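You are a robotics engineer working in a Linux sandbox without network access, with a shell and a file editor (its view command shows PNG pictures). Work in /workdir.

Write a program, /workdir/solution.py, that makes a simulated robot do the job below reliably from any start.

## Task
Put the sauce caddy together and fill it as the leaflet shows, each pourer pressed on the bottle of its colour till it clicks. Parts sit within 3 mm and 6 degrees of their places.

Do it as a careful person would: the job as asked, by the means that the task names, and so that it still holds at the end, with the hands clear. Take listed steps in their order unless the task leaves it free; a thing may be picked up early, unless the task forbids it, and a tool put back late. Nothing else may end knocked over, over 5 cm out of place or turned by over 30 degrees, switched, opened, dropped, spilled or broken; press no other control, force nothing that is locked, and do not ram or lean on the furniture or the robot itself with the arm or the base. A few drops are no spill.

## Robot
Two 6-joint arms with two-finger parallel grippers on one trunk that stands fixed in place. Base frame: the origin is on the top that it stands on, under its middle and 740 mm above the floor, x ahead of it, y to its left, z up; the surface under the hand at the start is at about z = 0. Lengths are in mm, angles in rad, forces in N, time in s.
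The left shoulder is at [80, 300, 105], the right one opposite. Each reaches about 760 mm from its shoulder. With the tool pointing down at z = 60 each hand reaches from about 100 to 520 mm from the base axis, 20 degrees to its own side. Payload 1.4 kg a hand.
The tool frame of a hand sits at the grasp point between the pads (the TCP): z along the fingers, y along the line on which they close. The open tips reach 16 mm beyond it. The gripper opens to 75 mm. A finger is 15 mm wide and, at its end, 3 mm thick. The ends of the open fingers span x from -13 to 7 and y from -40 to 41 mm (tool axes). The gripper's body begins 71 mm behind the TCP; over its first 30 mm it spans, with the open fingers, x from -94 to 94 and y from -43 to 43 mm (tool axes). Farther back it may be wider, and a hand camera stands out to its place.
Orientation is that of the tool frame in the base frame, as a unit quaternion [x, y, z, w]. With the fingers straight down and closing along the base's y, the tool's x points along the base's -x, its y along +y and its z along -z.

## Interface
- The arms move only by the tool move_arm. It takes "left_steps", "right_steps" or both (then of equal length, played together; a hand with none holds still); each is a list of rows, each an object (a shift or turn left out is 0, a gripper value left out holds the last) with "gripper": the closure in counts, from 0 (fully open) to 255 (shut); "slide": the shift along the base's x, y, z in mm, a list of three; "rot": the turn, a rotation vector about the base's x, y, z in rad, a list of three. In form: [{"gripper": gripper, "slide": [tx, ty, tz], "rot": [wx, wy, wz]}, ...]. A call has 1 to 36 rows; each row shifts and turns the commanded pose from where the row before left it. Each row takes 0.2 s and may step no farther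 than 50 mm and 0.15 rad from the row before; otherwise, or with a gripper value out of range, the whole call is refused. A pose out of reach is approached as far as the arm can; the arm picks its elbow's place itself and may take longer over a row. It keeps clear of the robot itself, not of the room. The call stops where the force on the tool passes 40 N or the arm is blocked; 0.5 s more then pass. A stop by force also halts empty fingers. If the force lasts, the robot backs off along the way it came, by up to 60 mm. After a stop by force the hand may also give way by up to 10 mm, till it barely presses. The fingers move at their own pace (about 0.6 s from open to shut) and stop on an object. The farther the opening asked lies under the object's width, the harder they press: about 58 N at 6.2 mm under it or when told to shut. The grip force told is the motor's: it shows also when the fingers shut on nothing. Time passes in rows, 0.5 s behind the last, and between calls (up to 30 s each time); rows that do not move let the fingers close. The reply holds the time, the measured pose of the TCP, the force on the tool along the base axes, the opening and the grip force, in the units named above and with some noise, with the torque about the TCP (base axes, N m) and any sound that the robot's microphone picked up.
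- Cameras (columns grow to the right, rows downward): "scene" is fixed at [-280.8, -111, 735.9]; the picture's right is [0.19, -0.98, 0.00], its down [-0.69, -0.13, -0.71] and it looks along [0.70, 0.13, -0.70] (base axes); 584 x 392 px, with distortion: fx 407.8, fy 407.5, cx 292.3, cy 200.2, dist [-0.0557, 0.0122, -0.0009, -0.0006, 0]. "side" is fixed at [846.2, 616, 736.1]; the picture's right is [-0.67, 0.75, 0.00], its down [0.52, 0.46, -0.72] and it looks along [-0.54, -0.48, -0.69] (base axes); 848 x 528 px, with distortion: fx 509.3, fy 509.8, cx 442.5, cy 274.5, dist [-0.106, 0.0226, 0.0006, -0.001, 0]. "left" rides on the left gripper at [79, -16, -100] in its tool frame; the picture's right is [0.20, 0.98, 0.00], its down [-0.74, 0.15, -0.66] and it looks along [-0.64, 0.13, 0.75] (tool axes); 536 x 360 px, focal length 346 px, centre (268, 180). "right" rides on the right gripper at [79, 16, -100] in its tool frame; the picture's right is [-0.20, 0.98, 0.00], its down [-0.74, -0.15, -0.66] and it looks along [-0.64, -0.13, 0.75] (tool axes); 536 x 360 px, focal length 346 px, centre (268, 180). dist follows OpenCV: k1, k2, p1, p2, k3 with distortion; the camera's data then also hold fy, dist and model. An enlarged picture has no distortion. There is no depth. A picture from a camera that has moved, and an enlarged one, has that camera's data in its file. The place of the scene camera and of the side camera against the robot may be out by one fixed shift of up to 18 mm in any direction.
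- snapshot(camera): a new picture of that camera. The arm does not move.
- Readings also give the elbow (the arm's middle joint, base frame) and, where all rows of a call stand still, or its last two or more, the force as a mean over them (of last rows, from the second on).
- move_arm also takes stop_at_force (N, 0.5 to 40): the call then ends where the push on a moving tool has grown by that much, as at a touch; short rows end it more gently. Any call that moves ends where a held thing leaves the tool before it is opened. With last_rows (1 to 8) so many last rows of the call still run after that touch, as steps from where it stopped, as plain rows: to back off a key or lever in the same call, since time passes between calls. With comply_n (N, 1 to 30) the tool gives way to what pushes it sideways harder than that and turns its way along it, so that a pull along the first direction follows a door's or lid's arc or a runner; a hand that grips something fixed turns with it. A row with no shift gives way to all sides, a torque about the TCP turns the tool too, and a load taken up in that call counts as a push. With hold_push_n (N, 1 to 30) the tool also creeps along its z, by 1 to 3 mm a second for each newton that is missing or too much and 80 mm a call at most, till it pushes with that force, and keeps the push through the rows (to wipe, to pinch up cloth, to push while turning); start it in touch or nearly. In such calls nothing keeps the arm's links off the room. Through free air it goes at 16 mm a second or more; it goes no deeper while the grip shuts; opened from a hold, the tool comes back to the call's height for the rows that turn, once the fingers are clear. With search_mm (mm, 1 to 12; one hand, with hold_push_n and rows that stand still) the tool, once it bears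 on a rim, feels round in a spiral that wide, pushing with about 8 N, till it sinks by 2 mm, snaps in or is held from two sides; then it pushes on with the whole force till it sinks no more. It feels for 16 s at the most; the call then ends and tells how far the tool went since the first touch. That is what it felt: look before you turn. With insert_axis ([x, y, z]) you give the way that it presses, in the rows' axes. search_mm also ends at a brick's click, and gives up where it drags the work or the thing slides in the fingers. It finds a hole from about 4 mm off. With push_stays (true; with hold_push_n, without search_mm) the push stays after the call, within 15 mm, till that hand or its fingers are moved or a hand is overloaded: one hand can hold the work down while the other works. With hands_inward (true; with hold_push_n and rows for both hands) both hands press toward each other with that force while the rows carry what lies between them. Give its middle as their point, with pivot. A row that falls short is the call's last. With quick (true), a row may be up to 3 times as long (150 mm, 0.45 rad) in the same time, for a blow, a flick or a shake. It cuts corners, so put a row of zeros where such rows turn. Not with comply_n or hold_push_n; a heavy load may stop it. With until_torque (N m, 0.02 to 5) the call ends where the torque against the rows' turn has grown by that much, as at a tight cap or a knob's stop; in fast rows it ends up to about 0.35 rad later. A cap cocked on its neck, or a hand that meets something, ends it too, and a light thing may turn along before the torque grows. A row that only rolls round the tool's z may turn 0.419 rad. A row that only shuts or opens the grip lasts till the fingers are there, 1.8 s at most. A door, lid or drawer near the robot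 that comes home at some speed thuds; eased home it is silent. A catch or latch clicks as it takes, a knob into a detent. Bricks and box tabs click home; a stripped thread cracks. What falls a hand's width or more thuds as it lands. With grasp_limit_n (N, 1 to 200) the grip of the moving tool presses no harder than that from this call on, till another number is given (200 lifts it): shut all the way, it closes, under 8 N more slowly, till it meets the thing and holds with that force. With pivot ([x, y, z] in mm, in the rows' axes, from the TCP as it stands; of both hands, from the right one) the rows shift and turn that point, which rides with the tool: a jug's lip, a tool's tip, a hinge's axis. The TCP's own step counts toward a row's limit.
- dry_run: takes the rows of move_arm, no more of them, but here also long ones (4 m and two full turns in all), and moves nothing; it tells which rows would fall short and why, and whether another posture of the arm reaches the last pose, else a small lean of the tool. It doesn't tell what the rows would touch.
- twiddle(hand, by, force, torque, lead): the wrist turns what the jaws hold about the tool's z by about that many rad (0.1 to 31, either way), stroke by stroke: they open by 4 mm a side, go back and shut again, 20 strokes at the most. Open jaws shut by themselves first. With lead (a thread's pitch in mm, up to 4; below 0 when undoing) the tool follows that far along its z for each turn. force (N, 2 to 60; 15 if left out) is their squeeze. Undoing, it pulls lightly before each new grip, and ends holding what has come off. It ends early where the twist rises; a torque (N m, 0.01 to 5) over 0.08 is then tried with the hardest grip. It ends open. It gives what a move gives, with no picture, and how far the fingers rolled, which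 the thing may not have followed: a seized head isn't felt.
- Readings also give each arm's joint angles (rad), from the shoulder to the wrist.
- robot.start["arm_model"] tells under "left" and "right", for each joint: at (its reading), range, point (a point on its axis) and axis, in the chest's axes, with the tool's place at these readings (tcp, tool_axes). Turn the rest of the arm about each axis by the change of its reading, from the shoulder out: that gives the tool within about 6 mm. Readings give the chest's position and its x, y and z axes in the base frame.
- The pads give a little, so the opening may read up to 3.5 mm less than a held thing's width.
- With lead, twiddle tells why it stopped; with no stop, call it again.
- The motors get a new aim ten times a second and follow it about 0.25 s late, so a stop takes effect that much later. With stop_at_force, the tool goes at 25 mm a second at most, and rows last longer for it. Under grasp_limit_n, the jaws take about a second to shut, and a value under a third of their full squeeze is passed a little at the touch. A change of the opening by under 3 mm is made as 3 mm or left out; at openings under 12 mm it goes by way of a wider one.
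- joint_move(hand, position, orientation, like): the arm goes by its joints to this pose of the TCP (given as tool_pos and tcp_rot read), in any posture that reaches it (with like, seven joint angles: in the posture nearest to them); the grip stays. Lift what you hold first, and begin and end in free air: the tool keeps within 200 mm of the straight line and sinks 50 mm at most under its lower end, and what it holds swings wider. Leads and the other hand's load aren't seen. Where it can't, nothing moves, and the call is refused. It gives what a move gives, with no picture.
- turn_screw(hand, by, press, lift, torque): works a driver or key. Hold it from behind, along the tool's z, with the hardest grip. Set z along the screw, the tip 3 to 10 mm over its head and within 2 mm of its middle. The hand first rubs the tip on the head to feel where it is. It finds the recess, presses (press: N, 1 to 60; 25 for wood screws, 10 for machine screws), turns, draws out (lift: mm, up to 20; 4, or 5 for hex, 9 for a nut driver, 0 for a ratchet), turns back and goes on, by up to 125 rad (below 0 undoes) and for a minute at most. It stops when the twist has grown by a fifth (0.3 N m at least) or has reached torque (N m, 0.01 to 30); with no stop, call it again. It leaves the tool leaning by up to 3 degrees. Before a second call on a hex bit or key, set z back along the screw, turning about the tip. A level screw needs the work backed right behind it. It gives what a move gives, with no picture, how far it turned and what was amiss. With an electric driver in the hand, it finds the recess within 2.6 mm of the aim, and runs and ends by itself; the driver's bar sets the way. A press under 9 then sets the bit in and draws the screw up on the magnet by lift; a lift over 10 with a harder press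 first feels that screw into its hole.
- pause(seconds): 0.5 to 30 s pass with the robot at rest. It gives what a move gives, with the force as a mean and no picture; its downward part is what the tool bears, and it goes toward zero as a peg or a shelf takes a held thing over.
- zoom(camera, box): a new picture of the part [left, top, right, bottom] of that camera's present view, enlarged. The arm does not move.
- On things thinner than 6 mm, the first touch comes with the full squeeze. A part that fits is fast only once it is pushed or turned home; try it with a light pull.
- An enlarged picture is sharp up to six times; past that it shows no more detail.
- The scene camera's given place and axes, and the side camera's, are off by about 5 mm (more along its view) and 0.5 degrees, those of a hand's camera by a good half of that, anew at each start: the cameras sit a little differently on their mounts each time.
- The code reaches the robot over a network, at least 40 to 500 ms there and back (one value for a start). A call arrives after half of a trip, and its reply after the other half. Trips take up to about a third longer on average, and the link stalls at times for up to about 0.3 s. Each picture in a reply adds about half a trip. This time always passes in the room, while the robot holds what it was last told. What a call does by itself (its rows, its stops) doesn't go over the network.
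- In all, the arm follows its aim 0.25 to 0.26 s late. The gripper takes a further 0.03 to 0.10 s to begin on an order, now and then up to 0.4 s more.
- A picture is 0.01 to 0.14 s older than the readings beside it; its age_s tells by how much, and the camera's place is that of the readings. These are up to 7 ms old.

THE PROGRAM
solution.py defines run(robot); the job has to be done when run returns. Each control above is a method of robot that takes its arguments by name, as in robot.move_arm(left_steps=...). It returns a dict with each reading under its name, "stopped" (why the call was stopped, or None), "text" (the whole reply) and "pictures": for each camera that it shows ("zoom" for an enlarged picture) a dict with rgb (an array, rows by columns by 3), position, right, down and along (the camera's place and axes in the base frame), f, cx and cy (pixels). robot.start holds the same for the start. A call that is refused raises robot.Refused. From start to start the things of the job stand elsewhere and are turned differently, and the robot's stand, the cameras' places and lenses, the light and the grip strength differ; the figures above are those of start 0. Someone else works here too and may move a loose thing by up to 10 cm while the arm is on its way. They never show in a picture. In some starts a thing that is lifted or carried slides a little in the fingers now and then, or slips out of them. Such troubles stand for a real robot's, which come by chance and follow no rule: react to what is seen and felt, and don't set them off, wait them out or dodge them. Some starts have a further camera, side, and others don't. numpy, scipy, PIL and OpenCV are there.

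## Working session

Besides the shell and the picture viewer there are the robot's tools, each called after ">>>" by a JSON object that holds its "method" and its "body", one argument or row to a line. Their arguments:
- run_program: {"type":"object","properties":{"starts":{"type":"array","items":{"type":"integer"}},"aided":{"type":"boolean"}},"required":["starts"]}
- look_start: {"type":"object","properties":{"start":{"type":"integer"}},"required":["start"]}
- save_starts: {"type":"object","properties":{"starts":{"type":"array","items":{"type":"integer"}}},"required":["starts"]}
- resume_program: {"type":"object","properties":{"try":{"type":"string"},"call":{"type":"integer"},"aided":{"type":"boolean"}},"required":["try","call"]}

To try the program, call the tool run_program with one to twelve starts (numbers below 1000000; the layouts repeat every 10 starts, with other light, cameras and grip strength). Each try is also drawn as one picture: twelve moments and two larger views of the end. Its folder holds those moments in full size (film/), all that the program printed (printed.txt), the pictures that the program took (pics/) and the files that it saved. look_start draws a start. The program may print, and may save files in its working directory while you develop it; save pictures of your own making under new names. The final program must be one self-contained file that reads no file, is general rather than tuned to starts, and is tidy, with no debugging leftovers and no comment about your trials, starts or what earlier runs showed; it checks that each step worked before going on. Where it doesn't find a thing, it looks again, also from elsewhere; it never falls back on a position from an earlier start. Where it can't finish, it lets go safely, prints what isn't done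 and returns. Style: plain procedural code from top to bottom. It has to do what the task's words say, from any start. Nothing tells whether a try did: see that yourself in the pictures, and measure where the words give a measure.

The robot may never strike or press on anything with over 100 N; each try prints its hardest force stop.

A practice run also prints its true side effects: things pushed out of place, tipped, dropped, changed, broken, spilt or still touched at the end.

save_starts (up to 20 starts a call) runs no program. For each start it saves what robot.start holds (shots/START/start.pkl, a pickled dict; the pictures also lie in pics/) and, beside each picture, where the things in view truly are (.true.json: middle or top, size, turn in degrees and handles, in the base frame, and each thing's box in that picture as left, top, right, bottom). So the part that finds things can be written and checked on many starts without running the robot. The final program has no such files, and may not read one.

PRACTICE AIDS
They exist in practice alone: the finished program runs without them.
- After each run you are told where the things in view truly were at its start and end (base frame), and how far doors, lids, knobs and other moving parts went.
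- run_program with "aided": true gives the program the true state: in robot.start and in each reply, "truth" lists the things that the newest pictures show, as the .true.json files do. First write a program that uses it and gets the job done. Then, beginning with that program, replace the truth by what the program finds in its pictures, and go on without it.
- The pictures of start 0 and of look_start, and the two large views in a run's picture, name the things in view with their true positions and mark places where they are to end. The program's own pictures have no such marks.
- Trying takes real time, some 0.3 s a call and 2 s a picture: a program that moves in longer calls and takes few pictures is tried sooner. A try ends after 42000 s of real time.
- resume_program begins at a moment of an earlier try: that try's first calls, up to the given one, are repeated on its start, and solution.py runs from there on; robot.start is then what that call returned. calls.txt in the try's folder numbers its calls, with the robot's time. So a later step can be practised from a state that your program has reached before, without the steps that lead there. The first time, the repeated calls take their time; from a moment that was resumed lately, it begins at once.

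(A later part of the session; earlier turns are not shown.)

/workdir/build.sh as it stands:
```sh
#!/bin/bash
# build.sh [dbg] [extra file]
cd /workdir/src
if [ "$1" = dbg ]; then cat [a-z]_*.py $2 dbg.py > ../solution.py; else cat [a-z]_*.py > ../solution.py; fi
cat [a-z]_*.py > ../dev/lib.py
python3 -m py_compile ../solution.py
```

```bash
cd /workdir; cat src/f_motion.py src/g_survey.py src/z_run.py; cat src/dbg.py 2>/dev/null || cat dbg.py
```

```text
# ------------------------------------------------------------------ moving

def note_angles(hand, q):
    arm = arms[hand]
    swung = q[0] - arm["q"][0]
    arm.update(posture_of(hand, q, np.sign(swung) if abs(swung) > 0.01 else arm["sides"][0], arm["push"]))


def note(reply):
    """Take in the readings of a reply."""
    rig["reply"] = reply
    for hand in SIDE:
        read = tool_at(hand, np.delete(reply[hand + "_joint angles"], 2))
        read[:3, 3] = reply[hand + "_tool_pos"]
        force = np.array(reply.get(hand + "_mean force", reply[hand + "_force"]))
        arms[hand].update(read=read, opening=reply[hand + "_width"], force=force, push=force[2] * (force[2] > 5))
        note_angles(hand, angles_for(hand, read)[0])


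def send(hand, poses, **options):
    """Command the tool through poses, as it reads them. False if it was stopped on the way."""
    arm = arms[hand]
    for first in range(0, len(poses), 36):
        part = np.array(poses[first:first + 36])
        steps = between(np.concatenate([[arm["aim"]], part[:-1]]), part)
        rows = [{"slide": step[:3].tolist(), "rot": step[3:].tolist()} for step in steps]
        reply = rig["robot"].move_arm(**{hand + "_steps": rows}, **options)
        note(reply)
        if reply["stopped"] or any("out of reach" in key for key in reply):
            arm.update(aim=arm["read"], trim=np.zeros(6))
            return False
        arm["aim"] = part[-1]
    return True


def set_opening(hand, opening, **options):
    counts = int(np.clip(round(255 * (1 - opening / 75)), 0, 255))
    note(rig["robot"].move_arm(**{hand + "_steps": [{"gripper": counts}]}, **options))


def slide_to(hand, T, pace=10.0, **options):
    """Move the tool straight to where it truly is at T, by pace mm a row."""
    arm = arms[hand]
    goal = tool_at(hand, reading_for(hand, angles_for(hand, inv(base_of(hand)) @ T)[0], arm["push"]))
    goal = shift(*goal[:3, 3]) @ from_step(arm["trim"]) @ shift(*-goal[:3, 3]) @ goal
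    step = between(arm["aim"], goal)
    count = int(max(length(step[:3]), 200 * length(step[3:])) / pace) + 1
    return send(hand, glide(arm["aim"], goal, count + 1)[1:], **options)


def settle(hand, T, tolerance, points=None, tries=5):
    """Trim the command until the given points of the tool frame are within tolerance of where T puts them."""
    points = np.zeros((1, 3)) if points is None else points
    for attempt in range(tries + 1):
        off = length((apply(pose_of(hand), points) - apply(T, points)) * (1, 1, 0.6)).max()
        if off < tolerance or attempt == tries:
            return off
        arms[hand]["trim"] = np.clip(arms[hand]["trim"] + 0.6 * between(pose_of(hand), T), -sigmas(6, 2), sigmas(6, 2))
        slide_to(hand, T)


def obstacles(hand, ignore=()):
    """Every solid that an arm has to keep clear of."""
    other = OTHER[hand]
    bulk = np.array([[-44, 0, -95, 66], [-22, 0, -35, 62], [80, 0, -108, 40]], float)
    centres, radii = arm_balls(other, true_angles(other, arms[other]), bulk)
    solids = [cylinder(r, -r, r, shift(*centre)) for centre, r in zip(centres, radii)]
    names = [name for name in rests_on if name not in ignore and name not in carried_by(hand)]
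    return solids + STAND + rig["unknown"] + solids_of(names)


def tool_cover(hand):
    """The balls that cover a hand and what it carries."""
    back = inv(pose_of(hand))
    loads = [apply(back @ pose_of(name), MODELS[name]["skin"]) for name in carried_by(hand)]
    return np.vstack([hand_balls(hand, arms[hand]["opening"])] + [np.c_[load, np.ones(len(load))] for load in loads])


def room(hand, angles, tool_balls, solids, enough=45.0):
    """For each posture, the least gap between the arm and the table, the solids or itself."""
    centres, radii = arm_balls(hand, angles, tool_balls)
    upper, links = len(LINK_BALLS[0]), sum(map(len, LINK_BALLS))
    own = length(centres[:, :upper, None] - centres[:, None, links::3]) - radii[:upper, None] - radii[links::3]
    points, sizes = centres[:, upper - 2:].reshape(-1, 3), np.tile(radii[upper - 2:], len(angles))
    gaps = np.minimum(points[:, 2] - sizes, enough)
    low, high = points.min(0), points.max(0)
    for solid in solids:
        middle, extent = solid[0][:3, 3], abs(solid[0][:3, :3]) @ solid[1] + enough
        if (middle - extent < high + 46).all() and (middle + extent > low - 46).all():
            near = np.flatnonzero(points[:, 2] - sizes < middle[2] + extent[2])
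            near = near[(abs(points[near, :2] - middle[:2]) < extent[:2] + sizes[near, None]).all(1)]
            gaps[near] = np.minimum(gaps[near], distance(points[near], solid) - sizes[near])
    return np.minimum(gaps.reshape(len(angles), -1).min(1), own.min((1, 2)))


def freedom(hand, angles):
    """How many degrees the nearest joint is from its end."""
    read = angles - belief[hand, "offset"]
    return np.degrees(np.minimum(read - LOWEST, HIGHEST - read).min(-1))


def solve(hand, T):
    """The true angles for a tool pose, and the margin that is left in degrees or mm of reach."""
    angles, reach = angles_for(hand, inv(base_of(hand)) @ T)
    return angles, np.minimum(freedom(hand, angles), reach)


def landmarks(hand, angles):
    """Coordinates in which the distance between two postures is about the way that the hand goes."""
    return np.concatenate([tool_at(hand, angles)[..., :3, 3], angles * (150, 100, 100, 100, 100, 80)], -1)


def waypoints(hand, start, goal, width):
    """Random postures round the way between two, mostly above it."""
    ends = tool_at(hand, np.array([start, goal]))
    share = np.clip(chance.uniform(-0.3, 1.3, 500), 0, 1)[:, None]
    poses = tool_at(hand, start + share * (goal - start))
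    scale = chance.uniform(0.1, 1, (500, 1)) * width
    places = poses[:, :3, 3] + scale * (chance.normal(size=(500, 3)) * (70, 70, 50) + (0, 0, 80))
    outwards = np.cross(places - (60, 300 * SIDE[hand], 0), (0, 0, 1))
    turns = scale * (chance.normal(size=(500, 3)) * (0.1, 0.1, 0.6) + 0.25 * outwards / length(outwards)[:, None])
    poses = from_step(np.c_[np.zeros((500, 3)), turns]) @ poses
    poses[:, :3, 3] = places
    exits = [shift(0, 0, up) @ ends @ shift(0, 0, -back) for up, back in grid((0, 20, 50, 90), (0, 30, 70))[1:]]
    angles, reach = angles_for(hand, np.concatenate(exits + [poses]))
    return angles[np.minimum(freedom(hand, angles), reach) > 3]


def plan_path(hand, goal, gap):
    """Corners of a way to a posture that keeps a gap to everything and a load upright, or None."""
    start, cover, solids = true_angles(hand, arms[hand]), tool_cover(hand), obstacles(hand)
    ends = np.array([start, goal])
    end_gaps, end_marks = room(hand, ends, cover, solids), landmarks(hand, ends)
    grips = [belief[name] for name in rests_on if rests_on[name] == hand]
    most_lean = [max(0.4, lean(tool_at(hand, ends) @ grip).max() + 0.1) for grip in grips]

    def allowed(angles):
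        away = cdist(landmarks(hand, angles), end_marks)
        good = room(hand, angles, cover, solids) >= np.minimum(gap, (end_gaps - 0.5 + 0.12 * away).min(1))
        for grip, most in zip(grips, most_lean):
            good &= lean(tool_at(hand, angles) @ grip) < most
        return good

    def passable(a, b):
        count = int(length(landmarks(hand, a) - landmarks(hand, b)) / 10) + 3
        way = np.linspace(a, b, count)
        return allowed(way[1::4]).all() and allowed(way).all()

    if passable(start, goal):
        return [start, goal]
    for width in (1.0, 1.5, 2.0):
        nodes = waypoints(hand, start, goal, width)[:220]
        nodes = np.vstack([ends, nodes[allowed(nodes)]])
        marks = landmarks(hand, nodes)
        cost, cleared = cdist(marks, marks) ** 1.15 + 120, set()
        for _ in range(300):
            total, before = dijkstra(cost, indices=1, return_predecessors=True)
            if np.isinf(total[0]):
                break
            route = [0]
            while route[-1] != 1:
                route.append(before[route[-1]])
            for a, b in zip(route, route[1:]):
                if (a, b) not in cleared and not passable(nodes[a], nodes[b]):
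                    cost[a, b] = cost[b, a] = np.inf
                    break
                cleared.add((a, b))
            else:
                return list(nodes[route])
    return None


def travel(hand, goal):
    """Take an arm to a posture by a free way. False if there is none or the arm was stopped."""
    arm = arms[hand]
    corners = plan_path(hand, goal, 16) or plan_path(hand, goal, 8)
    if corners is None:
        return False
    corners = [angles_for(hand, arm["aim"])[0]] + [reading_for(hand, corner) for corner in corners[1:]]
    pace, poses = (28 if carried_by(hand) else 42), []
    for a, b in zip(corners, corners[1:]):
        steps = between(*np.stack([tool_at(hand, np.linspace(a, b, 21))[k:k + 20] for k in (0, 1)]))
        cruise = 20 * max(length(steps[:, :3]).max(), 340 * length(steps[:, 3:]).max()) / pace
        rows = np.arange(int(cruise) + 3)
        speeds = np.minimum(1, np.minimum((rows + 1) / 2, (len(rows) - rows) / 2.5 - 0.1))
        poses += list(tool_at(hand, a + (np.cumsum(speeds) / speeds.sum())[:, None] * (b - a)))
    arm["trim"] = np.zeros(6)
    return send(hand, poses)


def park(hand):
    if length(true_angles(hand, arms[hand]) - PARKED[hand]) > 0.15 and not travel(hand, PARKED[hand]):
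        raise RuntimeError(f"the {hand} arm found no way back")


def view_of(hand, points, near, far, gap, earlier=()):
    """Move a hand to where its camera best sees the points, unlike in earlier views, and take a picture."""
    park(OTHER[hand])
    count = 600
    targets = points[chance.integers(len(points), size=count)]
    offset = targets - (60, 300 * SIDE[hand], 0)
    azimuth = np.arctan2(offset[:, 1], offset[:, 0]) + chance.uniform(-1.1, 1.1, count)
    cameras = pointing(azimuth, chance.uniform(-0.2, 0.6, count)) @ rot(X, chance.normal(0, 0.15, count)) @ rig["eyes"][hand]
    rays = np.c_[chance.uniform(-0.3, 0.3, count), chance.uniform(-0.35, 0, count), np.ones(count)]
    rays *= chance.uniform(near, far, (count, 1)) / length(rays)[:, None]
    cameras[:, :3, 3] = targets - (cameras[:, :3, :3] @ rays[..., None])[..., 0]
    angles, margin = solve(hand, cameras @ inv(rig["eyes"][hand]))
    angles = angles[margin > 6][:100]
    if len(angles):
        angles = angles[room(hand, angles, tool_cover(hand), obstacles(hand)) > gap][:30]
    scores = []
    for option in angles:
        picture = planned_picture(hand, rig["shots"][hand])
        picture["arms"][hand].update(posture_of(hand, reading_for(hand, option), 0))
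        novelty = min([length(option - view["arms"][hand]["q"]) for view in earlier if view["camera"] == hand] + [1])
        scores.append(in_sight(picture, points).mean() * (0.3 + novelty) / (1 + 0.08 * length(option - arms[hand]["q"])))
    for k in np.argsort(scores)[::-1][:3]:
        if scores[k] > 0 and travel(hand, angles[k]):
            return take_picture(hand)
    return None


# ------------------------------------------------------------------ finding everything

SMALL = BOTTLES + POTS + POURERS
TILES = grid((40, 330, 620), (-170, 240), [30])


def begin(robot):
    for record in (rig, arms, belief, rests_on):
        record.clear()
    shots = robot.start["pictures"]
    rig.update(robot=robot, shots=shots, fixed=[camera for camera in ("scene", "side") if camera in shots],
               eyes={camera: given_pose(shot) for camera, shot in shots.items()},
               casts={camera: np.median(tones(shot["rgb"])[..., :2], (0, 1)) for camera, shot in shots.items()},
               unknown=[box((-300, -600, 0), (900, 700, 100))])
    for hand in SIDE:
        q = np.delete(robot.start[hand + "_joint angles"], 2)
        arms[hand] = dict(posture_of(hand, q, 0), push=0.0, trim=np.zeros(6), **{"seen at": q})
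    note(robot.start)
    for hand in SIDE:
        arms[hand]["aim"] = arms[hand]["read"]
        rig["eyes"][hand] = inv(arms[hand]["read"]) @ rig["eyes"][hand]
    doubt_the_rig(1.0)


def draw_back(hand):
    """Leave the first pose up and towards the shoulder, where nothing can stand, and park."""
    tool = pose_of(hand)
    inwards = (60, 300 * SIDE[hand]) - tool[:2, 3]
    slide_to(hand, shift(*inwards * (1 - 210 / length(inwards)), 150 - tool[2, 3]) @ tool, 35)
    park(hand)


def overviews():
    pictures = [take_picture(camera, np.array([350.0, 0, 0]), 3000) for camera in rig["fixed"]]
    return [picture for picture in pictures if picture]


def tiles():
    pictures = [take_picture(camera, middle, 190) for camera in rig["fixed"] for middle in TILES]
    return [picture for picture in pictures if picture]


def forget(name):
    for gone in carried_by(name) + [name]:
        rests_on.pop(gone, None)


def further_view(hand, pictures):
    """A hand's picture of the part of the table that the pictures show least of."""
    spots = TABLE[::23] + (0, 0, 20)
    reach = length(spots[:, :2] - (60, 300 * SIDE[hand]))
    spots = spots[(reach < 620) & (abs(spots[:, 1] - 50) < 370) & (spots[:, 0] > -100)]
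    spots = spots[np.min([distance(spots, solid) for solid in STAND + solids_of(rests_on)], 0) > 20]
    looks = sum(in_sight(picture, spots) * (1.0 if picture["camera"] in SIDE else 0.4) for picture in pictures)
    return view_of(hand, spots[looks <= np.percentile(looks, 25)], 280, 480, 25, pictures)


def find_all(names, pictures, views):
    """Search for the things; while one is missing, look from somewhere else. Gives those not found."""
    missing = list(names)
    for attempt in range(views + 1):
        for name in list(missing):
            if search(name, pictures):
                missing.remove(name)
            else:
                forget(name)
        if not missing or attempt == views:
            return missing
        for hand in SIDE:
            pictures += filter(None, [further_view(hand, pictures)])


def calibrate(pictures):
    """Learn the errors of both arms from views of the caddy; gives those views."""
    views = []
    for hand in SIDE:
        for count in range(9):
            rim = apply(pose_of("caddy"), MODELS["caddy"]["edges"][0][::4])
            picture = view_of(hand, rim, *((330, 480) if count < 2 else (220, 430)), 35 if count < 2 else 20, views)
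            if picture:
                views.append(picture)
                observe("caddy", picture)
    doubt_the_rig(0.4)
    for name in ("caddy", "holder"):
        believe(name, belief[name], on_table(4, 0.5))
    for picture in views + pictures:
        for name in ["caddy", "holder"] + BOARDS:
            observe(name, picture)
    return views


def survey():
    """Find every thing and calibrate the arms and cameras on them."""
    for hand in SIDE:
        draw_back(hand)
    pictures = overviews()
    if not find_leaflet(pictures) and not find_leaflet(tiles() + [take_picture(hand) for hand in SIDE]):
        raise RuntimeError("not found: leaflet")
    missing = find_all(["caddy", "holder"], pictures, 3)
    if missing:
        raise RuntimeError("not found: " + ", ".join(missing))
    pictures = close_ups(["caddy"]) + close_ups(["holder"] + BOARDS)
    pictures += calibrate(pictures)
    if label_side(pictures) < 0:
        put("caddy", None, pose_of("caddy") @ rot(Z, np.pi), on_table(1, 0.3))
    park("right")
    pictures += tiles()
    for hand in ("right", "right", "left", "left"):
        pictures += filter(None, [further_view(hand, pictures)])
    missing = find_all(SMALL, pictures, 4)
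    if missing:
        raise RuntimeError("not found: " + ", ".join(missing))
    rig["unknown"] = []


def run(robot):
    begin(robot)
    survey()


# ---- DEBUG HOOKS
import pickle, time, traceback, sys, os
cv2.setNumThreads(1)
np.set_printoptions(precision=1, suppress=True, linewidth=200)
_log = open('dbg.txt', 'w', buffering=1); _pics = []; _truth = {}
_T = {'red bottle': 'soy bottle', 'blue bottle': 'vinegar bottle', 'yellow bottle': 'oil bottle', 'holder': 'divider holder', 'first divider': 'divider', 'second divider': 'divider'}
def say(*a): print('%4.0f' % rig.get('reply', {}).get('time', 0), *a, file=_log)
def true_pose(name):
    c = [t for t in _truth.get('now', []) if t['name'] == _T.get(name, name)]
    if not c: return None
    P = pose_of(name); mid = apply(P, np.array([[0, 0, {'leaflet': 133, 'holder': 8.5, 'pepper shaker': 39}.get(name, MODELS[name].get('skin', np.zeros((1, 3)))[:, 2].max() / 2 + (1 if 'pourer' in name else 0))]]))[0]
    t = min(c, key=lambda t: length(np.array(t['centre']) - mid)); return t, mid - t['centre'], (np.degrees(heading(P)) - t['yaw'] + 180) % 360 - 180
def report(names=None):
    for n in names or rests_on:
        r = true_pose(n)
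        if r: say('   truth', n, 'err', r[1], '' if 'profile' in MODELS[n] else 'yaw %.1f' % r[2], 'tilt', r[0]['tilt'])
_take = take_picture
def take_picture(camera, point=None, radius=None):
    p = _take(camera, point, radius)
    if p:
        p['id'] = len(_pics); _pics.append(0)
        pickle.dump(dict(p, rgb=cv2.imencode('.jpg', p['rgb'][:, :, ::-1], [1, 97, cv2.IMWRITE_JPEG_SAMPLING_FACTOR, 0x111111])[1], state=(belief, covariance.astype('f4'), rests_on) if SAVE_STATE else None), open('p%03d.pkl' % p['id'], 'wb'))
    return p
SAVE_STATE = True
_fit = fit_outline; _last = {}
def fit_outline(name, picture, points, directions, spread):
    r = _fit(name, picture, points, directions, spread); e = seen_from(picture, name)
    miss = to_step(inv(e) @ r[0]); W = r[1] @ np.linalg.inv(np.eye(6) + spread @ r[1]); step = spread @ W @ miss
    _last.update(s=r[2], d=miss @ W @ miss, n=len(points), step=step * [1, 1, 1, 57.3, 57.3, 57.3], sig=np.sqrt(np.diag(spread))[:3], px=project(picture, apply(e @ from_step(step), points)), px0=project(picture, apply(e, points)))
    return r
_obs = observe; _marks = open('marks.pkl', 'wb')
def observe(name, picture, learn=True):
    r = _obs(name, picture, learn)
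    if r is not None:
        say('  obs' if learn else '  try', picture['id'], picture['camera'], name, 'OK' if r else 'NO', 'sup %.2f d2 %.0f n %d' % (_last['s'], _last['d'], _last['n']), 'step', _last['step'], 'sig', _last['sig'])
        pickle.dump((picture['id'], name, r, _last['px'].astype('f4'), _last['px0'].astype('f2')), _marks); _marks.flush()
    return r
_note = note
def note(reply):
    _note(reply)
    if 'truth' in reply: _truth['now'] = reply['truth']
    if reply.get('stopped'): say('STOPPED', reply['stopped'])
    for k in reply:
        if 'sound' in k or 'reach' in k or 'heard' in k: say('KEY', k, reply[k])
def _wrap(n):
    f = globals()[n]
    def g(*a, **k):
        t = time.process_time(); say('>', n, *[x for x in a if isinstance(x, str)]); r = f(*a, **k)
        say('<', n, r if isinstance(r, (bool, float, str, np.floating)) or r is None else '', 'cpu %.1f' % (time.process_time() - t))
        if n in ('search', 'grasp', 'place', 'lower', 'press_on', 'drag') : report([x for x in a if isinstance(x, str) and x in rests_on])
        return r
    globals()[n] = g
for _n in 'find_leaflet search calibrate survey travel park view_of grasp place transfer drag arrange put_aside press_on refind choose_caddy_pose choose_holder_pose recover'.split():
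    if _n in globals(): _wrap(_n)
_run = run
def run(robot):
    _truth['now'] = robot.start.get('truth', [])
    pickle.dump({k: v for k, v in robot.start.items()}, open('start.pkl', 'wb'))
    try: _run(robot)
    except Exception: say(traceback.format_exc()); print(traceback.format_exc()[-400:])
    report(); say('cpu %.0f' % time.process_time())
    for h in SIDE: say(h, *['%s %s' % (e, np.degrees(belief[h, e]).round(2).tolist()) for e in JOINT_ERRORS], 'eye', to_step(belief[h, 'eye']) * [1, 1, 1, 57, 57, 57])
    for k in ('stand', 'scene', 'side'): say(k, to_step(belief[k]) * [1, 1, 1, 57, 57, 57])
    pickle.dump((belief, covariance, rests_on, rig['eyes']), open('end.pkl', 'wb'))
```

View /workdir/start0/pics/000_side.png

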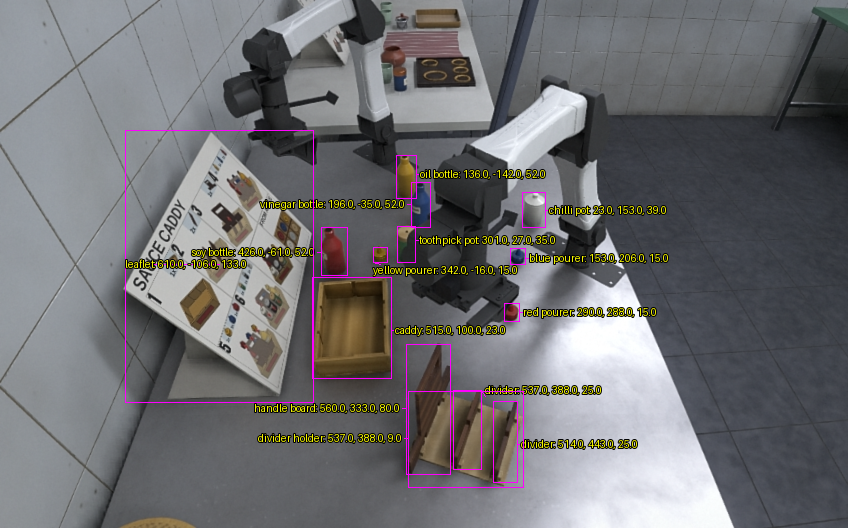

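```bash
cd /workdir; ./build.sh dbg; ls dev runs; cat dev/show.py
```

```text
dev:
cal_008_start7.pkl
col0.py
e1.py
e2.py
e3.py
e4.py
f0.py
f1.py
f2.py
f3.py
fit0.py
hdr.py
kin0.py
lib.py
mod0.py
show.py
t1.py
t10.py
t11.py
t12.py
t13.py
t2.py
t3.py
t4.py
t5.py
t6.py
t7.py
t8.py
t9.py

runs:
002_start1
003_start4
003_start6
004_start6
005_start0
005_start1
005_start16
005_start2
005_start3
005_start4
005_start5
005_start7
005_start8
005_start9
006_start4
007_start4
008_start12
008_start19
008_start4
008_start7
009_start12
010_start12
010_start21
010_start33
010_start45
010_start57
011_start25
011_start28
# show.py run ids... : pictures with the fitted outlines
import sys,pickle,cv2,numpy as np,glob
d=glob.glob('/workdir/runs/'+sys.argv[1])[0]; M=[]
f=open(d+'/marks.pkl','rb')
try:
    while True: M.append(pickle.load(f))
except Exception: pass
ims=[]; a=sys.argv[2:]; W=int(a.pop(0)[1:]) if a[0][0]=='w' else 536; bare=a[0]=='bare' and a.pop(0)
for i in map(int,a):
    p=pickle.load(open(d+'/p%03d.pkl'%i,'rb')); im=cv2.imdecode(p['rgb'],1); im=np.clip(255*(im/255.)**.75,0,255).astype('u1'); k=W/im.shape[1]
    im=cv2.resize(im,None,fx=k,fy=k,interpolation=cv2.INTER_AREA if k<1 else cv2.INTER_CUBIC)
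    for n,m in ({m[1]:m for m in M if m[0]==i} if not bare else {}).items():
        for u,v in ((m[3]+.5)*k).astype(int):
            if 0<=u<im.shape[1] and 0<=v<im.shape[0]: im[v,u]=(0,255,0) if m[2] else (255,0,255)
    cv2.putText(im,'%d %s'%(i,p['camera']),(3,14),0,.5,(0,255,255)); c=np.zeros((int(W*.675),W,3),'u1'); c[:im.shape[0]]=im[:len(c),:W]; ims.append(c)
n=max(1,min(len(ims),1620//W))
while len(ims)%n: ims.append(ims[0]*0)
cv2.imwrite('/workdir/m.png',np.vstack([np.hstack(ims[i:i+n]) for i in range(0,len(ims),n)]))
```

>>> {"method": "run_program", "body": {
  "starts": [20,31,22,23,26,38],
  "aided": true
}}

```text
start 20: the program ran to its end; ended at 212 s after 139 calls; force stops 0; side effects: none; picture: runs/012_start20/film.png
truly, at the start (base frame, mm): caddy middle [515.0, 100.0, 23.0], turned 48.0 degrees; divider middle [514.0, 443.0, 25.0], turned -157.0 degrees; divider middle [537.0, 388.0, 25.0], turned -157.0 degrees; handle board middle [560.0, 333.0, 80.0], turned -157.0 degrees; soy bottle middle [426.0, -61.0, 52.0], turned 59.0 degrees; vinegar bottle middle [196.0, -35.0, 52.0], turned 80.0 degrees; oil bottle middle [136.0, -142.0, 52.0], turned -58.0 degrees; chilli pot middle [23.0, 153.0, 39.0], turned -118.0 degrees; pepper shaker middle [165.0, 55.0, 39.0], turned -43.0 degrees; toothpick pot middle [301.0, 27.0, 35.0], turned -32.0 degrees; red pourer middle [290.0, 288.0, 15.0], turned -61.0 degrees; blue pourer middle [153.0, 206.0, 15.0], turned -45.0 degrees; yellow pourer middle [342.0, -16.0, 15.0], turned -40.0 degrees; divider holder middle [537.0, 388.0, 9.0], turned -157.0 degrees; leaflet middle [610.0, -106.0, 133.0], turned -135.0 degrees
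truly, at the end (base frame, mm): caddy middle [515.0, 100.0, 23.0], turned 48.0 degrees; divider middle [514.0, 443.0, 25.0], turned -157.0 degrees; divider middle [537.0, 388.0, 25.0], turned -157.0 degrees; handle board middle [560.0, 333.0, 80.0], turned -157.0 degrees; soy bottle middle [426.0, -61.0, 52.0], turned 59.0 degrees; vinegar bottle middle [196.0, -35.0, 52.0], turned 80.0 degrees; oil bottle middle [136.0, -142.0, 52.0], turned -58.0 degrees; chilli pot middle [23.0, 153.0, 39.0], turned -118.0 degrees; pepper shaker middle [165.0, 55.0, 39.0], turned -43.0 degrees; toothpick pot middle [301.0, 27.0, 35.0], turned -32.0 degrees; red pourer middle [290.0, 288.0, 15.0], turned -61.0 degrees; blue pourer middle [153.0, 206.0, 15.0], turned -45.0 degrees; yellow pourer middle [342.0, -16.0, 15.0], turned -40.0 degrees
y()
    ~~~~~~^^
  File "solution.py", line 1239, in g
    t = time.process_time(); say('>', n, *[x for x in a if isinstance(x, str)]); r = f(*a, **k)
                                                                                     ~^^^^^^^^^
  File "solution.py", line 1183, in survey
    raise RuntimeError("not found: " + ", ".join(missing))
RuntimeError: not found: chilli pot, pepper shaker

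start 31: the program ran to its end; ended at 244 s after 144 calls; force stops 0; side effects: none; picture: runs/012_start31/film.png
truly, at the start (base frame, mm): caddy middle [453.0, -60.0, 23.0], turned 30.0 degrees; divider middle [747.0, -49.0, 25.0], turned 166.0 degrees; divider middle [732.0, -108.0, 25.0], turned 166.0 degrees; handle board middle [717.0, -166.0, 80.0], turned 166.0 degrees; soy bottle middle [89.0, -8.0, 52.0], turned -177.0 degrees; vinegar bottle middle [249.0, 49.0, 52.0], turned -118.0 degrees; oil bottle middle [201.0, -106.0, 52.0], turned -159.0 degrees; chilli pot middle [273.0, -204.0, 39.0], turned -128.0 degrees; pepper shaker middle [365.0, 96.0, 39.0], turned 12.0 degrees; toothpick pot middle [71.0, -101.0, 35.0], turned -26.0 degrees; red pourer middle [272.0, 159.0, 15.0], turned 152.0 degrees; blue pourer middle [544.0, 77.0, 15.0], turned 118.0 degrees; yellow pourer middle [272.0, -36.0, 15.0], turned 123.0 degrees; leaflet middle [514.0, -360.0, 133.0], turned -178.0 degrees; divider holder middle [732.0, -108.0, 9.0], turned 166.0 degrees
truly, at the end (base frame, mm): caddy middle [453.0, -60.0, 23.0], turned 30.0 degrees; divider middle [747.0, -49.0, 25.0], turned 166.0 degrees; divider middle [732.0, -108.0, 25.0], turned 166.0 degrees; handle board middle [717.0, -166.0, 80.0], turned 166.0 degrees; soy bottle middle [89.0, -8.0, 52.0], turned -177.0 degrees; vinegar bottle middle [249.0, 49.0, 52.0], turned -118.0 degrees; oil bottle middle [201.0, -106.0, 52.0], turned -159.0 degrees; chilli pot middle [273.0, -204.0, 39.0], turned -128.0 degrees; pepper shaker middle [365.0, 96.0, 39.0], turned 12.0 degrees; toothpick pot middle [71.0, -101.0, 35.0], turned -26.0 degrees; red pourer middle [272.0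, 159.0, 15.0], turned 152.0 degrees; blue pourer middle [544.0, 77.0, 15.0], turned 118.0 degrees; yellow pourer middle [272.0, -36.0, 15.0], turned 123.0 degrees
un
    survey()
    ~~~~~~^^
  File "solution.py", line 1239, in g
    t = time.process_time(); say('>', n, *[x for x in a if isinstance(x, str)]); r = f(*a, **k)
                                                                                     ~^^^^^^^^^
  File "solution.py", line 1183, in survey
    raise RuntimeError("not found: " + ", ".join(missing))
RuntimeError: not found: pepper shaker

start 22: the program ran to its end; ended at 195 s after 126 calls; force stops 0; side effects: none; picture: runs/012_start22/film.png
truly, at the start (base frame, mm): caddy middle [334.0, 119.0, 23.0], turned 121.0 degrees; divider middle [508.0, 488.0, 25.0], turned -153.0 degrees; divider middle [535.0, 435.0, 25.0], turned -153.0 degrees; handle board middle [562.0, 381.0, 80.0], turned -153.0 degrees; soy bottle middle [436.0, 13.0, 52.0], turned 124.0 degrees; vinegar bottle middle [53.0, -70.0, 52.0], turned -40.0 degrees; oil bottle middle [455.0, 277.0, 52.0], turned 172.0 degrees; chilli pot middle [246.0, 28.0, 39.0], turned 139.0 degrees; pepper shaker middle [178.0, -92.0, 39.0], turned 116.0 degrees; toothpick pot middle [255.0, 328.0, 35.0], turned 64.0 degrees; red pourer middle [158.0, -10.0, 15.0], turned -81.0 degrees; blue pourer middle [348.0, 323.0, 15.0], turned 151.0 degrees; yellow pourer middle [351.0, -93.0, 15.0], turned 53.0 degrees; leaflet middle [567.0, -70.0, 133.0], turned -137.0 degrees; divider holder middle [535.0, 435.0, 9.0], turned -153.0 degrees
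truly, at the end (base frame, mm): caddy middle [334.0, 119.0, 23.0], turned 121.0 degrees; divider middle [508.0, 488.0, 25.0], turned -153.0 degrees; divider middle [535.0, 435.0, 25.0], turned -153.0 degrees; handle board middle [562.0, 381.0, 80.0], turned -153.0 degrees; soy bottle middle [436.0, 13.0, 52.0], turned 124.0 degrees; vinegar bottle middle [53.0, -70.0, 52.0], turned -40.0 degrees; oil bottle middle [455.0, 277.0, 52.0], turned 172.0 degrees; chilli pot middle [246.0, 28.0, 39.0], turned 139.0 degrees; pepper shaker middle [178.0, -92.0, 39.0], turned 116.0 degrees; toothpick pot middle [255.0, 328.0, 35.0], turned 64.0 degrees; red pourer middle [158.0, -10.0, 15.0], turned -81.0 degrees; blue pourer middle [348.0, 323.0, 15.0], turned 151.0 degrees; yellow pourer middle [351.0, -93.0, 15.0], turned 53.0 degrees

start 23: the program ran to its end; ended at 250 s after 163 calls; force stops 0; side effects: none; picture: runs/012_start23/film.png
truly, at the start (base frame, mm): caddy middle [437.0, 26.0, 23.0], turned -89.0 degrees; divider middle [715.0, 93.0, 25.0], turned 166.0 degrees; divider middle [701.0, 34.0, 25.0], turned 166.0 degrees; handle board middle [686.0, -24.0, 80.0], turned 166.0 degrees; soy bottle middle [306.0, -21.0, 52.0], turned 30.0 degrees; vinegar bottle middle [316.0, 73.0, 52.0], turned 111.0 degrees; oil bottle middle [211.0, -113.0, 52.0], turned -89.0 degrees; chilli pot middle [384.0, 201.0, 39.0], turned -35.0 degrees; pepper shaker middle [232.0, 119.0, 39.0], turned -113.0 degrees; toothpick pot middle [21.0, -151.0, 35.0], turned -124.0 degrees; red pourer middle [1.0, 92.0, 15.0], turned -65.0 degrees; blue pourer middle [160.0, 131.0, 15.0], turned 91.0 degrees; yellow pourer middle [185.0, 4.0, 15.0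], turned -152.0 degrees; leaflet middle [354.0, -351.0, 133.0], turned -174.0 degrees; divider holder middle [701.0, 34.0, 9.0], turned 166.0 degrees
truly, at the end (base frame, mm): caddy middle [437.0, 26.0, 23.0], turned -89.0 degrees; divider middle [715.0, 93.0, 25.0], turned 166.0 degrees; divider middle [701.0, 34.0, 25.0], turned 166.0 degrees; handle board middle [686.0, -24.0, 80.0], turned 166.0 degrees; soy bottle middle [306.0, -21.0, 52.0], turned 30.0 degrees; vinegar bottle middle [316.0, 73.0, 52.0], turned 111.0 degrees; oil bottle middle [211.0, -113.0, 52.0], turned -89.0 degrees; chilli pot middle [384.0, 201.0, 39.0], turned -35.0 degrees; pepper shaker middle [232.0, 119.0, 39.0], turned -113.0 degrees; toothpick pot middle [21.0, -151.0, 35.0], turned -124.0 degrees; red pourer middle [1.0, 92.0, 15.0], turned -65.0 degrees; blue pourer middle [160.0, 131.0, 15.0], turned 91.0 degrees; yellow pourer middle [185.0, 4.0, 15.0], turned -152.0 degrees; leaflet middle [354.0, -351.0, 133.0], turned -174.0 degrees
un
    survey()
    ~~~~~~^^
  File "solution.py", line 1239, in g
    t = time.process_time(); say('>', n, *[x for x in a if isinstance(x, str)]); r = f(*a, **k)
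                                                                                     ~^^^^^^^^^
  File "solution.py", line 1183, in survey
    raise RuntimeError("not found: " + ", ".join(missing))
RuntimeError: not found: pepper shaker

start 26: the program ran to its end; ended at 233 s after 148 calls; force stops 0; side effects: none; picture: runs/012_start26/film.png
truly, at the start (base frame, mm): caddy middle [455.0, 135.0, 23.0], turned 41.0 degrees; divider middle [491.0, 481.0, 25.0], turned -146.0 degrees; divider middle [525.0, 431.0, 25.0], turned -146.0 degrees; handle board middle [558.0, 381.0, 80.0], turned -146.0 degrees; soy bottle middle [146.0, 165.0, 52.0], turned -23.0 degrees; vinegar bottle middle [348.0, -230.0, 52.0], turned 59.0 degrees; oil bottle middle [172.0, -4.0, 52.0], turned 85.0 degrees; chilli pot middle [211.0, 58.0, 39.0], turned 53.0 degrees; pepper shaker middle [380.0, 323.0, 39.0], turned 126.0 degrees; toothpick pot middle [455.0, -185.0, 35.0], turned 93.0 degrees; red pourer middle [66.0, 147.0, 15.0], turned -40.0 degrees; blue pourer middle [345.0, 28.0, 15.0], turned -77.0 degrees; yellow pourer middle [420.0, -123.0, 15.0], turned 139.0 degrees; divider holder middle [525.0, 431.0, 9.0], turned -146.0 degrees; leaflet middle [689.0, -2.0, 133.0], turned -143.0 degrees
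truly, at the end (base frame, mm): caddy middle [455.0, 135.0, 23.0], turned 41.0 degrees; divider middle [491.0, 481.0, 25.0], turned -146.0 degrees; divider middle [525.0, 431.0, 25.0], turned -146.0 degrees; handle board middle [558.0, 381.0, 80.0], turned -146.0 degrees; soy bottle middle [146.0, 165.0, 52.0], turned -23.0 degrees; vinegar bottle middle [348.0, -230.0, 52.0], turned 59.0 degrees; oil bottle middle [172.0, -4.0, 52.0], turned 85.0 degrees; chilli pot middle [211.0, 58.0, 39.0], turned 53.0 degrees; pepper shaker middle [380.0, 323.0, 39.0], turned 126.0 degrees; toothpick pot middle [455.0, -185.0, 35.0], turned 93.0 degrees; red pourer middle [66.0, 147.0, 15.0], turned -40.0 degrees; blue pourer middle [345.0, 28.0, 15.0], turned -77.0 degrees; yellow pourer middle [420.0, -123.0, 15.0], turned 139.0 degrees
un
    survey()
    ~~~~~~^^
  File "solution.py", line 1239, in g
    t = time.process_time(); say('>', n, *[x for x in a if isinstance(x, str)]); r = f(*a, **k)
                                                                                     ~^^^^^^^^^
  File "solution.py", line 1183, in survey
    raise RuntimeError("not found: " + ", ".join(missing))
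RuntimeError: not found: pepper shaker

start 38: the program ran to its end; ended at 246 s after 137 calls; force stops 0; side effects: none; picture: runs/012_start38/film.png
truly, at the start (base frame, mm): caddy middle [293.0, 331.0, 23.0], turned -14.0 degrees; divider middle [566.0, 444.0, 25.0], turned -139.0 degrees; divider middle [605.0, 399.0, 25.0], turned -139.0 degrees; handle board middle [645.0, 354.0, 80.0], turned -139.0 degrees; soy bottle middle [185.0, -228.0, 52.0], turned 48.0 degrees; vinegar bottle middle [400.0, -38.0, 52.0], turned -152.0 degrees; oil bottle middle [390.0, 84.0, 52.0], turned -141.0 degrees; chilli pot middle [241.0, 0.0, 39.0], turned 52.0 degrees; pepper shaker middle [446.0, 29.0, 39.0], turned 134.0 degrees; toothpick pot middle [470.0, 131.0, 35.0], turned -105.0 degrees; red pourer middle [170.0, 98.0, 15.0], turned -116.0 degrees; blue pourer middle [345.0, -130.0, 15.0], turned 115.0 degrees; yellow pourer middle [268.0, 137.0, 15.0], turned 103.0 degrees; divider holder middle [605.0, 399.0, 9.0], turned -139.0 degrees; leaflet middle [584.0, -125.0, 133.0], turned -136.0 degrees
truly, at the end (base frame, mm): caddy middle [293.0, 331.0, 23.0], turned -14.0 degrees; divider middle [566.0, 444.0, 25.0], turned -139.0 degrees; divider middle [605.0, 399.0, 25.0], turned -139.0 degrees; handle board middle [645.0, 354.0, 80.0], turned -139.0 degrees; soy bottle middle [185.0, -228.0, 52.0], turned 48.0 degrees; vinegar bottle middle [400.0, -38.0, 52.0], turned -152.0 degrees; oil bottle middle [390.0, 84.0, 52.0], turned -141.0 degrees; chilli pot middle [241.0, 0.0, 39.0], turned 52.0 degrees; pepper shaker middle [446.0, 29.0, 39.0], turned 134.0 degrees; toothpick pot middle [470.0, 131.0, 35.0], turned -105.0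 degrees; red pourer middle [170.0, 98.0, 15.0], turned -116.0 degrees; blue pourer middle [345.0, -130.0, 15.0], turned 115.0 degrees; yellow pourer middle [268.0, 137.0, 15.0], turned 103.0 degrees; leaflet middle [584.0, -125.0, 133.0], turned -136.0 degrees
un
    survey()
    ~~~~~~^^
  File "solution.py", line 1239, in g
    t = time.process_time(); say('>', n, *[x for x in a if isinstance(x, str)]); r = f(*a, **k)
                                                                                     ~^^^^^^^^^
  File "solution.py", line 1183, in survey
    raise RuntimeError("not found: " + ", ".join(missing))
RuntimeError: not found: pepper shaker
```

```bash
cd /workdir/runs; for s in 20 31 22 23 26 38; do echo == $s; tac 012_start$s/dbg.txt | awk '/RuntimeError|< survey/{exit} {print}' | tac | grep -E "truth|cpu" | awk '{$1="";$2="";print}' | tr '\n' ';' | sed 's/tilt 0//g; s/err //g; s/  */ /g'; echo; done; grep -h "pepper" 012_start31/dbg.txt | head -12
```

```text
== 20
 caddy [-4. 3.5 0.1] yaw 0.1 ; first divider [-4.6 5.1 -0.2] yaw -0.1 ; second divider [-4. 4.6 -0.3] yaw -0.1 ; handle board [-3.8 4. 0.3] yaw -0.0 ; red bottle [-3.2 1.6 -0.6] ; blue bottle [-5. 2.2 -0.6] ; yellow bottle [-4.7 0.8 -0.6] ; toothpick pot [-4.6 2.9 0. ] ; red pourer [-5.4 3.4 1. ] ; blue pourer [-5.6 3.3 1.1] ; yellow pourer [-3.5 2.4 1. ] ; 43;
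== 31
 caddy [-13.3 -7.8 0.1] yaw 0.1 ; first divider [-11.9 -9.6 -0.1] yaw -0.6 ; second divider [-12.9 -8.9 -0. ] yaw -0.7 ; handle board [-12.1 -9.4 0.2] yaw -0.7 ; red bottle [-15.3 -3.5 -0.5] ; blue bottle [-14.3 -3.9 -0.5] ; yellow bottle [-13.4 -5.9 -0.7] ; chilli pot [-13.8 -8.1 -0.1] ; toothpick pot [-14.2 -5.6 0.1] ; red pourer [-200.2 -163.2 1. ] ; blue pourer [-12.6 -4.8 1. ] ; yellow pourer [-14.2 -6. 1.1] ; 41;
== 22
 caddy [ -7.1 -14.5 0.1] yaw 0.1 ; first divider [ -5.4 -13.2 -0.2] yaw -0.2 ; second divider [ -5. -14. 0.1] yaw -0.2 ; handle board [ -4.6 -13.9 0.1] yaw -0.2 ; red bottle [ -5.5 -14.9 -0.6] ; blue bottle [ -8.4 -16. -0.6] ; yellow bottle [ -5.6 -13.2 -0.5] ; toothpick pot [-3.5 -7.7 -0.1] ; red pourer [ -7.8 -15.2 1.1] ; blue pourer [-301.2 -403.8 1. ] ; yellow pourer [ -6.9 -15.8 1. ] ; chilli pot [-361.7 -474.7 0. ] ; pepper shaker [-114.6 348.3 0.1] ; 49;
== 23
 leaflet [-5.3 -2.6 0. ] yaw 0.7 ; caddy [ 1.6 -6.8 0.2] yaw -0.2 ; first divider [ 3.4 -7.9 -0.1] yaw 0.0 ; second divider [ 3.6 -7.7 -0.1] yaw -0.0 ; handle board [ 3. -8.2 0.4] yaw -0.1 ; red bottle [ 0.1 -5.3 -0.6] ; blue bottle [ 0.5 -4. -0.6] ; yellow bottle [-0.5 -6.4 -0.6] ; toothpick pot [-1. -5.7 0. ] ; red pourer [ 0.1 -2.6 1. ] ; blue pourer [ 0.3 -3.4 1. ] ; yellow pourer [-0.2 -4.8 1. ] ; chilli pot [ 58. -482.9 0. ] ; 46;
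== 26
 caddy [ 9.6 -11.2 0. ] yaw -0.3 ; first divider [13.1 -9.4 -0.2] yaw -0.4 ; second divider [12.5 -9.9 -0.2] yaw -0.3 ; handle board [ 12.8 -10.1 0.1] yaw -0.3 ; red bottle [ 7.1 -6.4 -0.5] ; blue bottle [ 5.1 -10.3 -0.5] ; yellow bottle [ 5.5 -8.5 -0.6] ; chilli pot [ 7.1 -8.1 0. ] ; toothpick pot [ 5.3 -12.7 -0. ] ; red pourer [ 5.8 -5.9 1. ] ; blue pourer [ 7.4 -10.1 1.1] ; yellow pourer [ 5.9 -11.7 1. ] ; 33;
== 38
 leaflet [ 7.5 10.7 0. ] yaw 0.0 ; caddy [5.7 3.6 0.1] yaw -0.0 ; first divider [ 1.7 3.9 -0.6] yaw 0.4 ; second divider [ 2.5 3.9 -0.1] yaw 0.5 ; handle board [2.6 4.1 0.2] yaw 0.4 ; red bottle [ 5.6 -1.9 -0.6] ; blue bottle [ 5.5 0.9 -0.5] ; yellow bottle [ 4.5 1.2 -0.5] ; toothpick pot [ 2.9 -1.1 -0. ] ; red pourer [ 80.2 197.8 1. ] ; blue pourer [ 5.7 -4.6 1. ] ; yellow pourer [4.3 1.3 1.1] ; chilli pot [4.4 0.3 0. ] ; 33;
 116 > search pepper shaker
 116   try 52 scene pepper shaker NO sup 0.49 d2 0 n 82 step [ 0.8 -1.1 -0.  -0.   0.   0. ] sig [6.2 6.2 0.5]
 116   try 53 side pepper shaker NO sup 0.34 d2 0 n 82 step [-0.1 -1.3  0.  -0.  -0.   0. ] sig [6.2 6.2 0.6]
 116   try 12 left pepper shaker NO sup 0.40 d2 6 n 80 step [ 4.3 -1.5 -0.3  0.   0.1  0. ] sig [6.3 6.2 1. ]
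 116   try 54 scene pepper shaker NO sup 0.38 d2 1 n 140 step [ 2.5  0.2 -0.   0.   0.   0. ] sig [6.2 6.2 0.5]
 116   try 55 side pepper shaker NO sup 0.27 d2 1 n 140 step [-0.3 -0.7  0.1 -0.  -0.  -0. ] sig [6.2 6.2 0.6]
 116   try 12 left pepper shaker NO sup 0.38 d2 4 n 88 step [-7.4 -6.9  0.4 -0.  -0.  -0. ] sig [6.3 6.2 1. ]
 116   try 56 side pepper shaker NO sup 0.21 d2 14 n 140 step [-5.3 22.   0.1 -0.  -0.   0. ] sig [6.2 6.2 1. ]
 116   try 11 left pepper shaker NO sup 0.34 d2 5 n 118 step [-7.6 -5.8 -0.7 -0.1  0.   0. ] sig [6.2 6.3 1.2]
 116   try 20 right pepper shaker NO sup 0.42 d2 8 n 141 step [-7.3 -1.5  0.6  0.  -0.1  0. ] sig [6.4 6.3 1.9]
 116   try 21 right pepper shaker NO sup 0.47 d2 7 n 140 step [-10.2   6.1  -1.3  -0.1   0.1   0.1] sig [6.4 6.3 1.9]
 116   try 22 right pepper shaker NO sup 0.46 d2 3 n 140 step [ 3.6 -2.9 -2.4 -0.1  0.1 -0. ] sig [6.4 6.3 2.2]
```

```bash
cd /workdir/runs; grep -E "search|obs|try" 012_start31/dbg.txt | sed -n '/search red pourer/,/< search/p' | cut -c1-110; grep -E "search|obs|try" 012_start22/dbg.txt | sed -n '/search blue pourer/,/< search/p' | cut -c1-110; cd ../dev; python3 show.py 012_start31 0 1 52 53 54 55 11 12 20
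```

```text
 116 > search red pourer
 116   try 66 scene red pourer OK sup 0.72 d2 3 n 25 step [-7.2 -6.1  0.1 -0.   0.   0. ] sig [6.2 6.2 0.5]
 116   try 67 side red pourer OK sup 0.68 d2 5 n 25 step [-7.4 -9.2  0.1  0.   0.   0. ] sig [6.2 6.2 0.6]
 116   try 43 left red pourer OK sup 0.84 d2 3 n 22 step [ 0.3 -9.7  0.2 -0.   0.   0. ] sig [6.2 6.2 0.7]
 116   obs 66 scene red pourer OK sup 0.72 d2 3 n 25 step [-7.2 -6.1  0.1 -0.   0.   0. ] sig [6.2 6.2 0.5]
 116 < search True cpu 0.7
 108 > search blue pourer
 108   try 68 scene blue pourer OK sup 0.72 d2 2 n 26 step [-5.  -5.9  0.1 -0.   0.  -0. ] sig [6.2 6.2 0.6]
 108   try 69 side blue pourer OK sup 0.68 d2 1 n 26 step [ 1.6 -6.2  0.   0.   0.   0. ] sig [6.2 6.2 0.6]
 108   try 14 left blue pourer OK sup 0.76 d2 6 n 26 step [-4.6 -4.3  0.4 -0.   0.1 -0. ] sig [6.2 6.2 0.8]
 108   obs 68 scene blue pourer OK sup 0.56 d2 2 n 26 step [ 1.4 -6.7  0.   0.   0.   0. ] sig [6.2 6.2 0.6]
 108 < search True cpu 0.7
```

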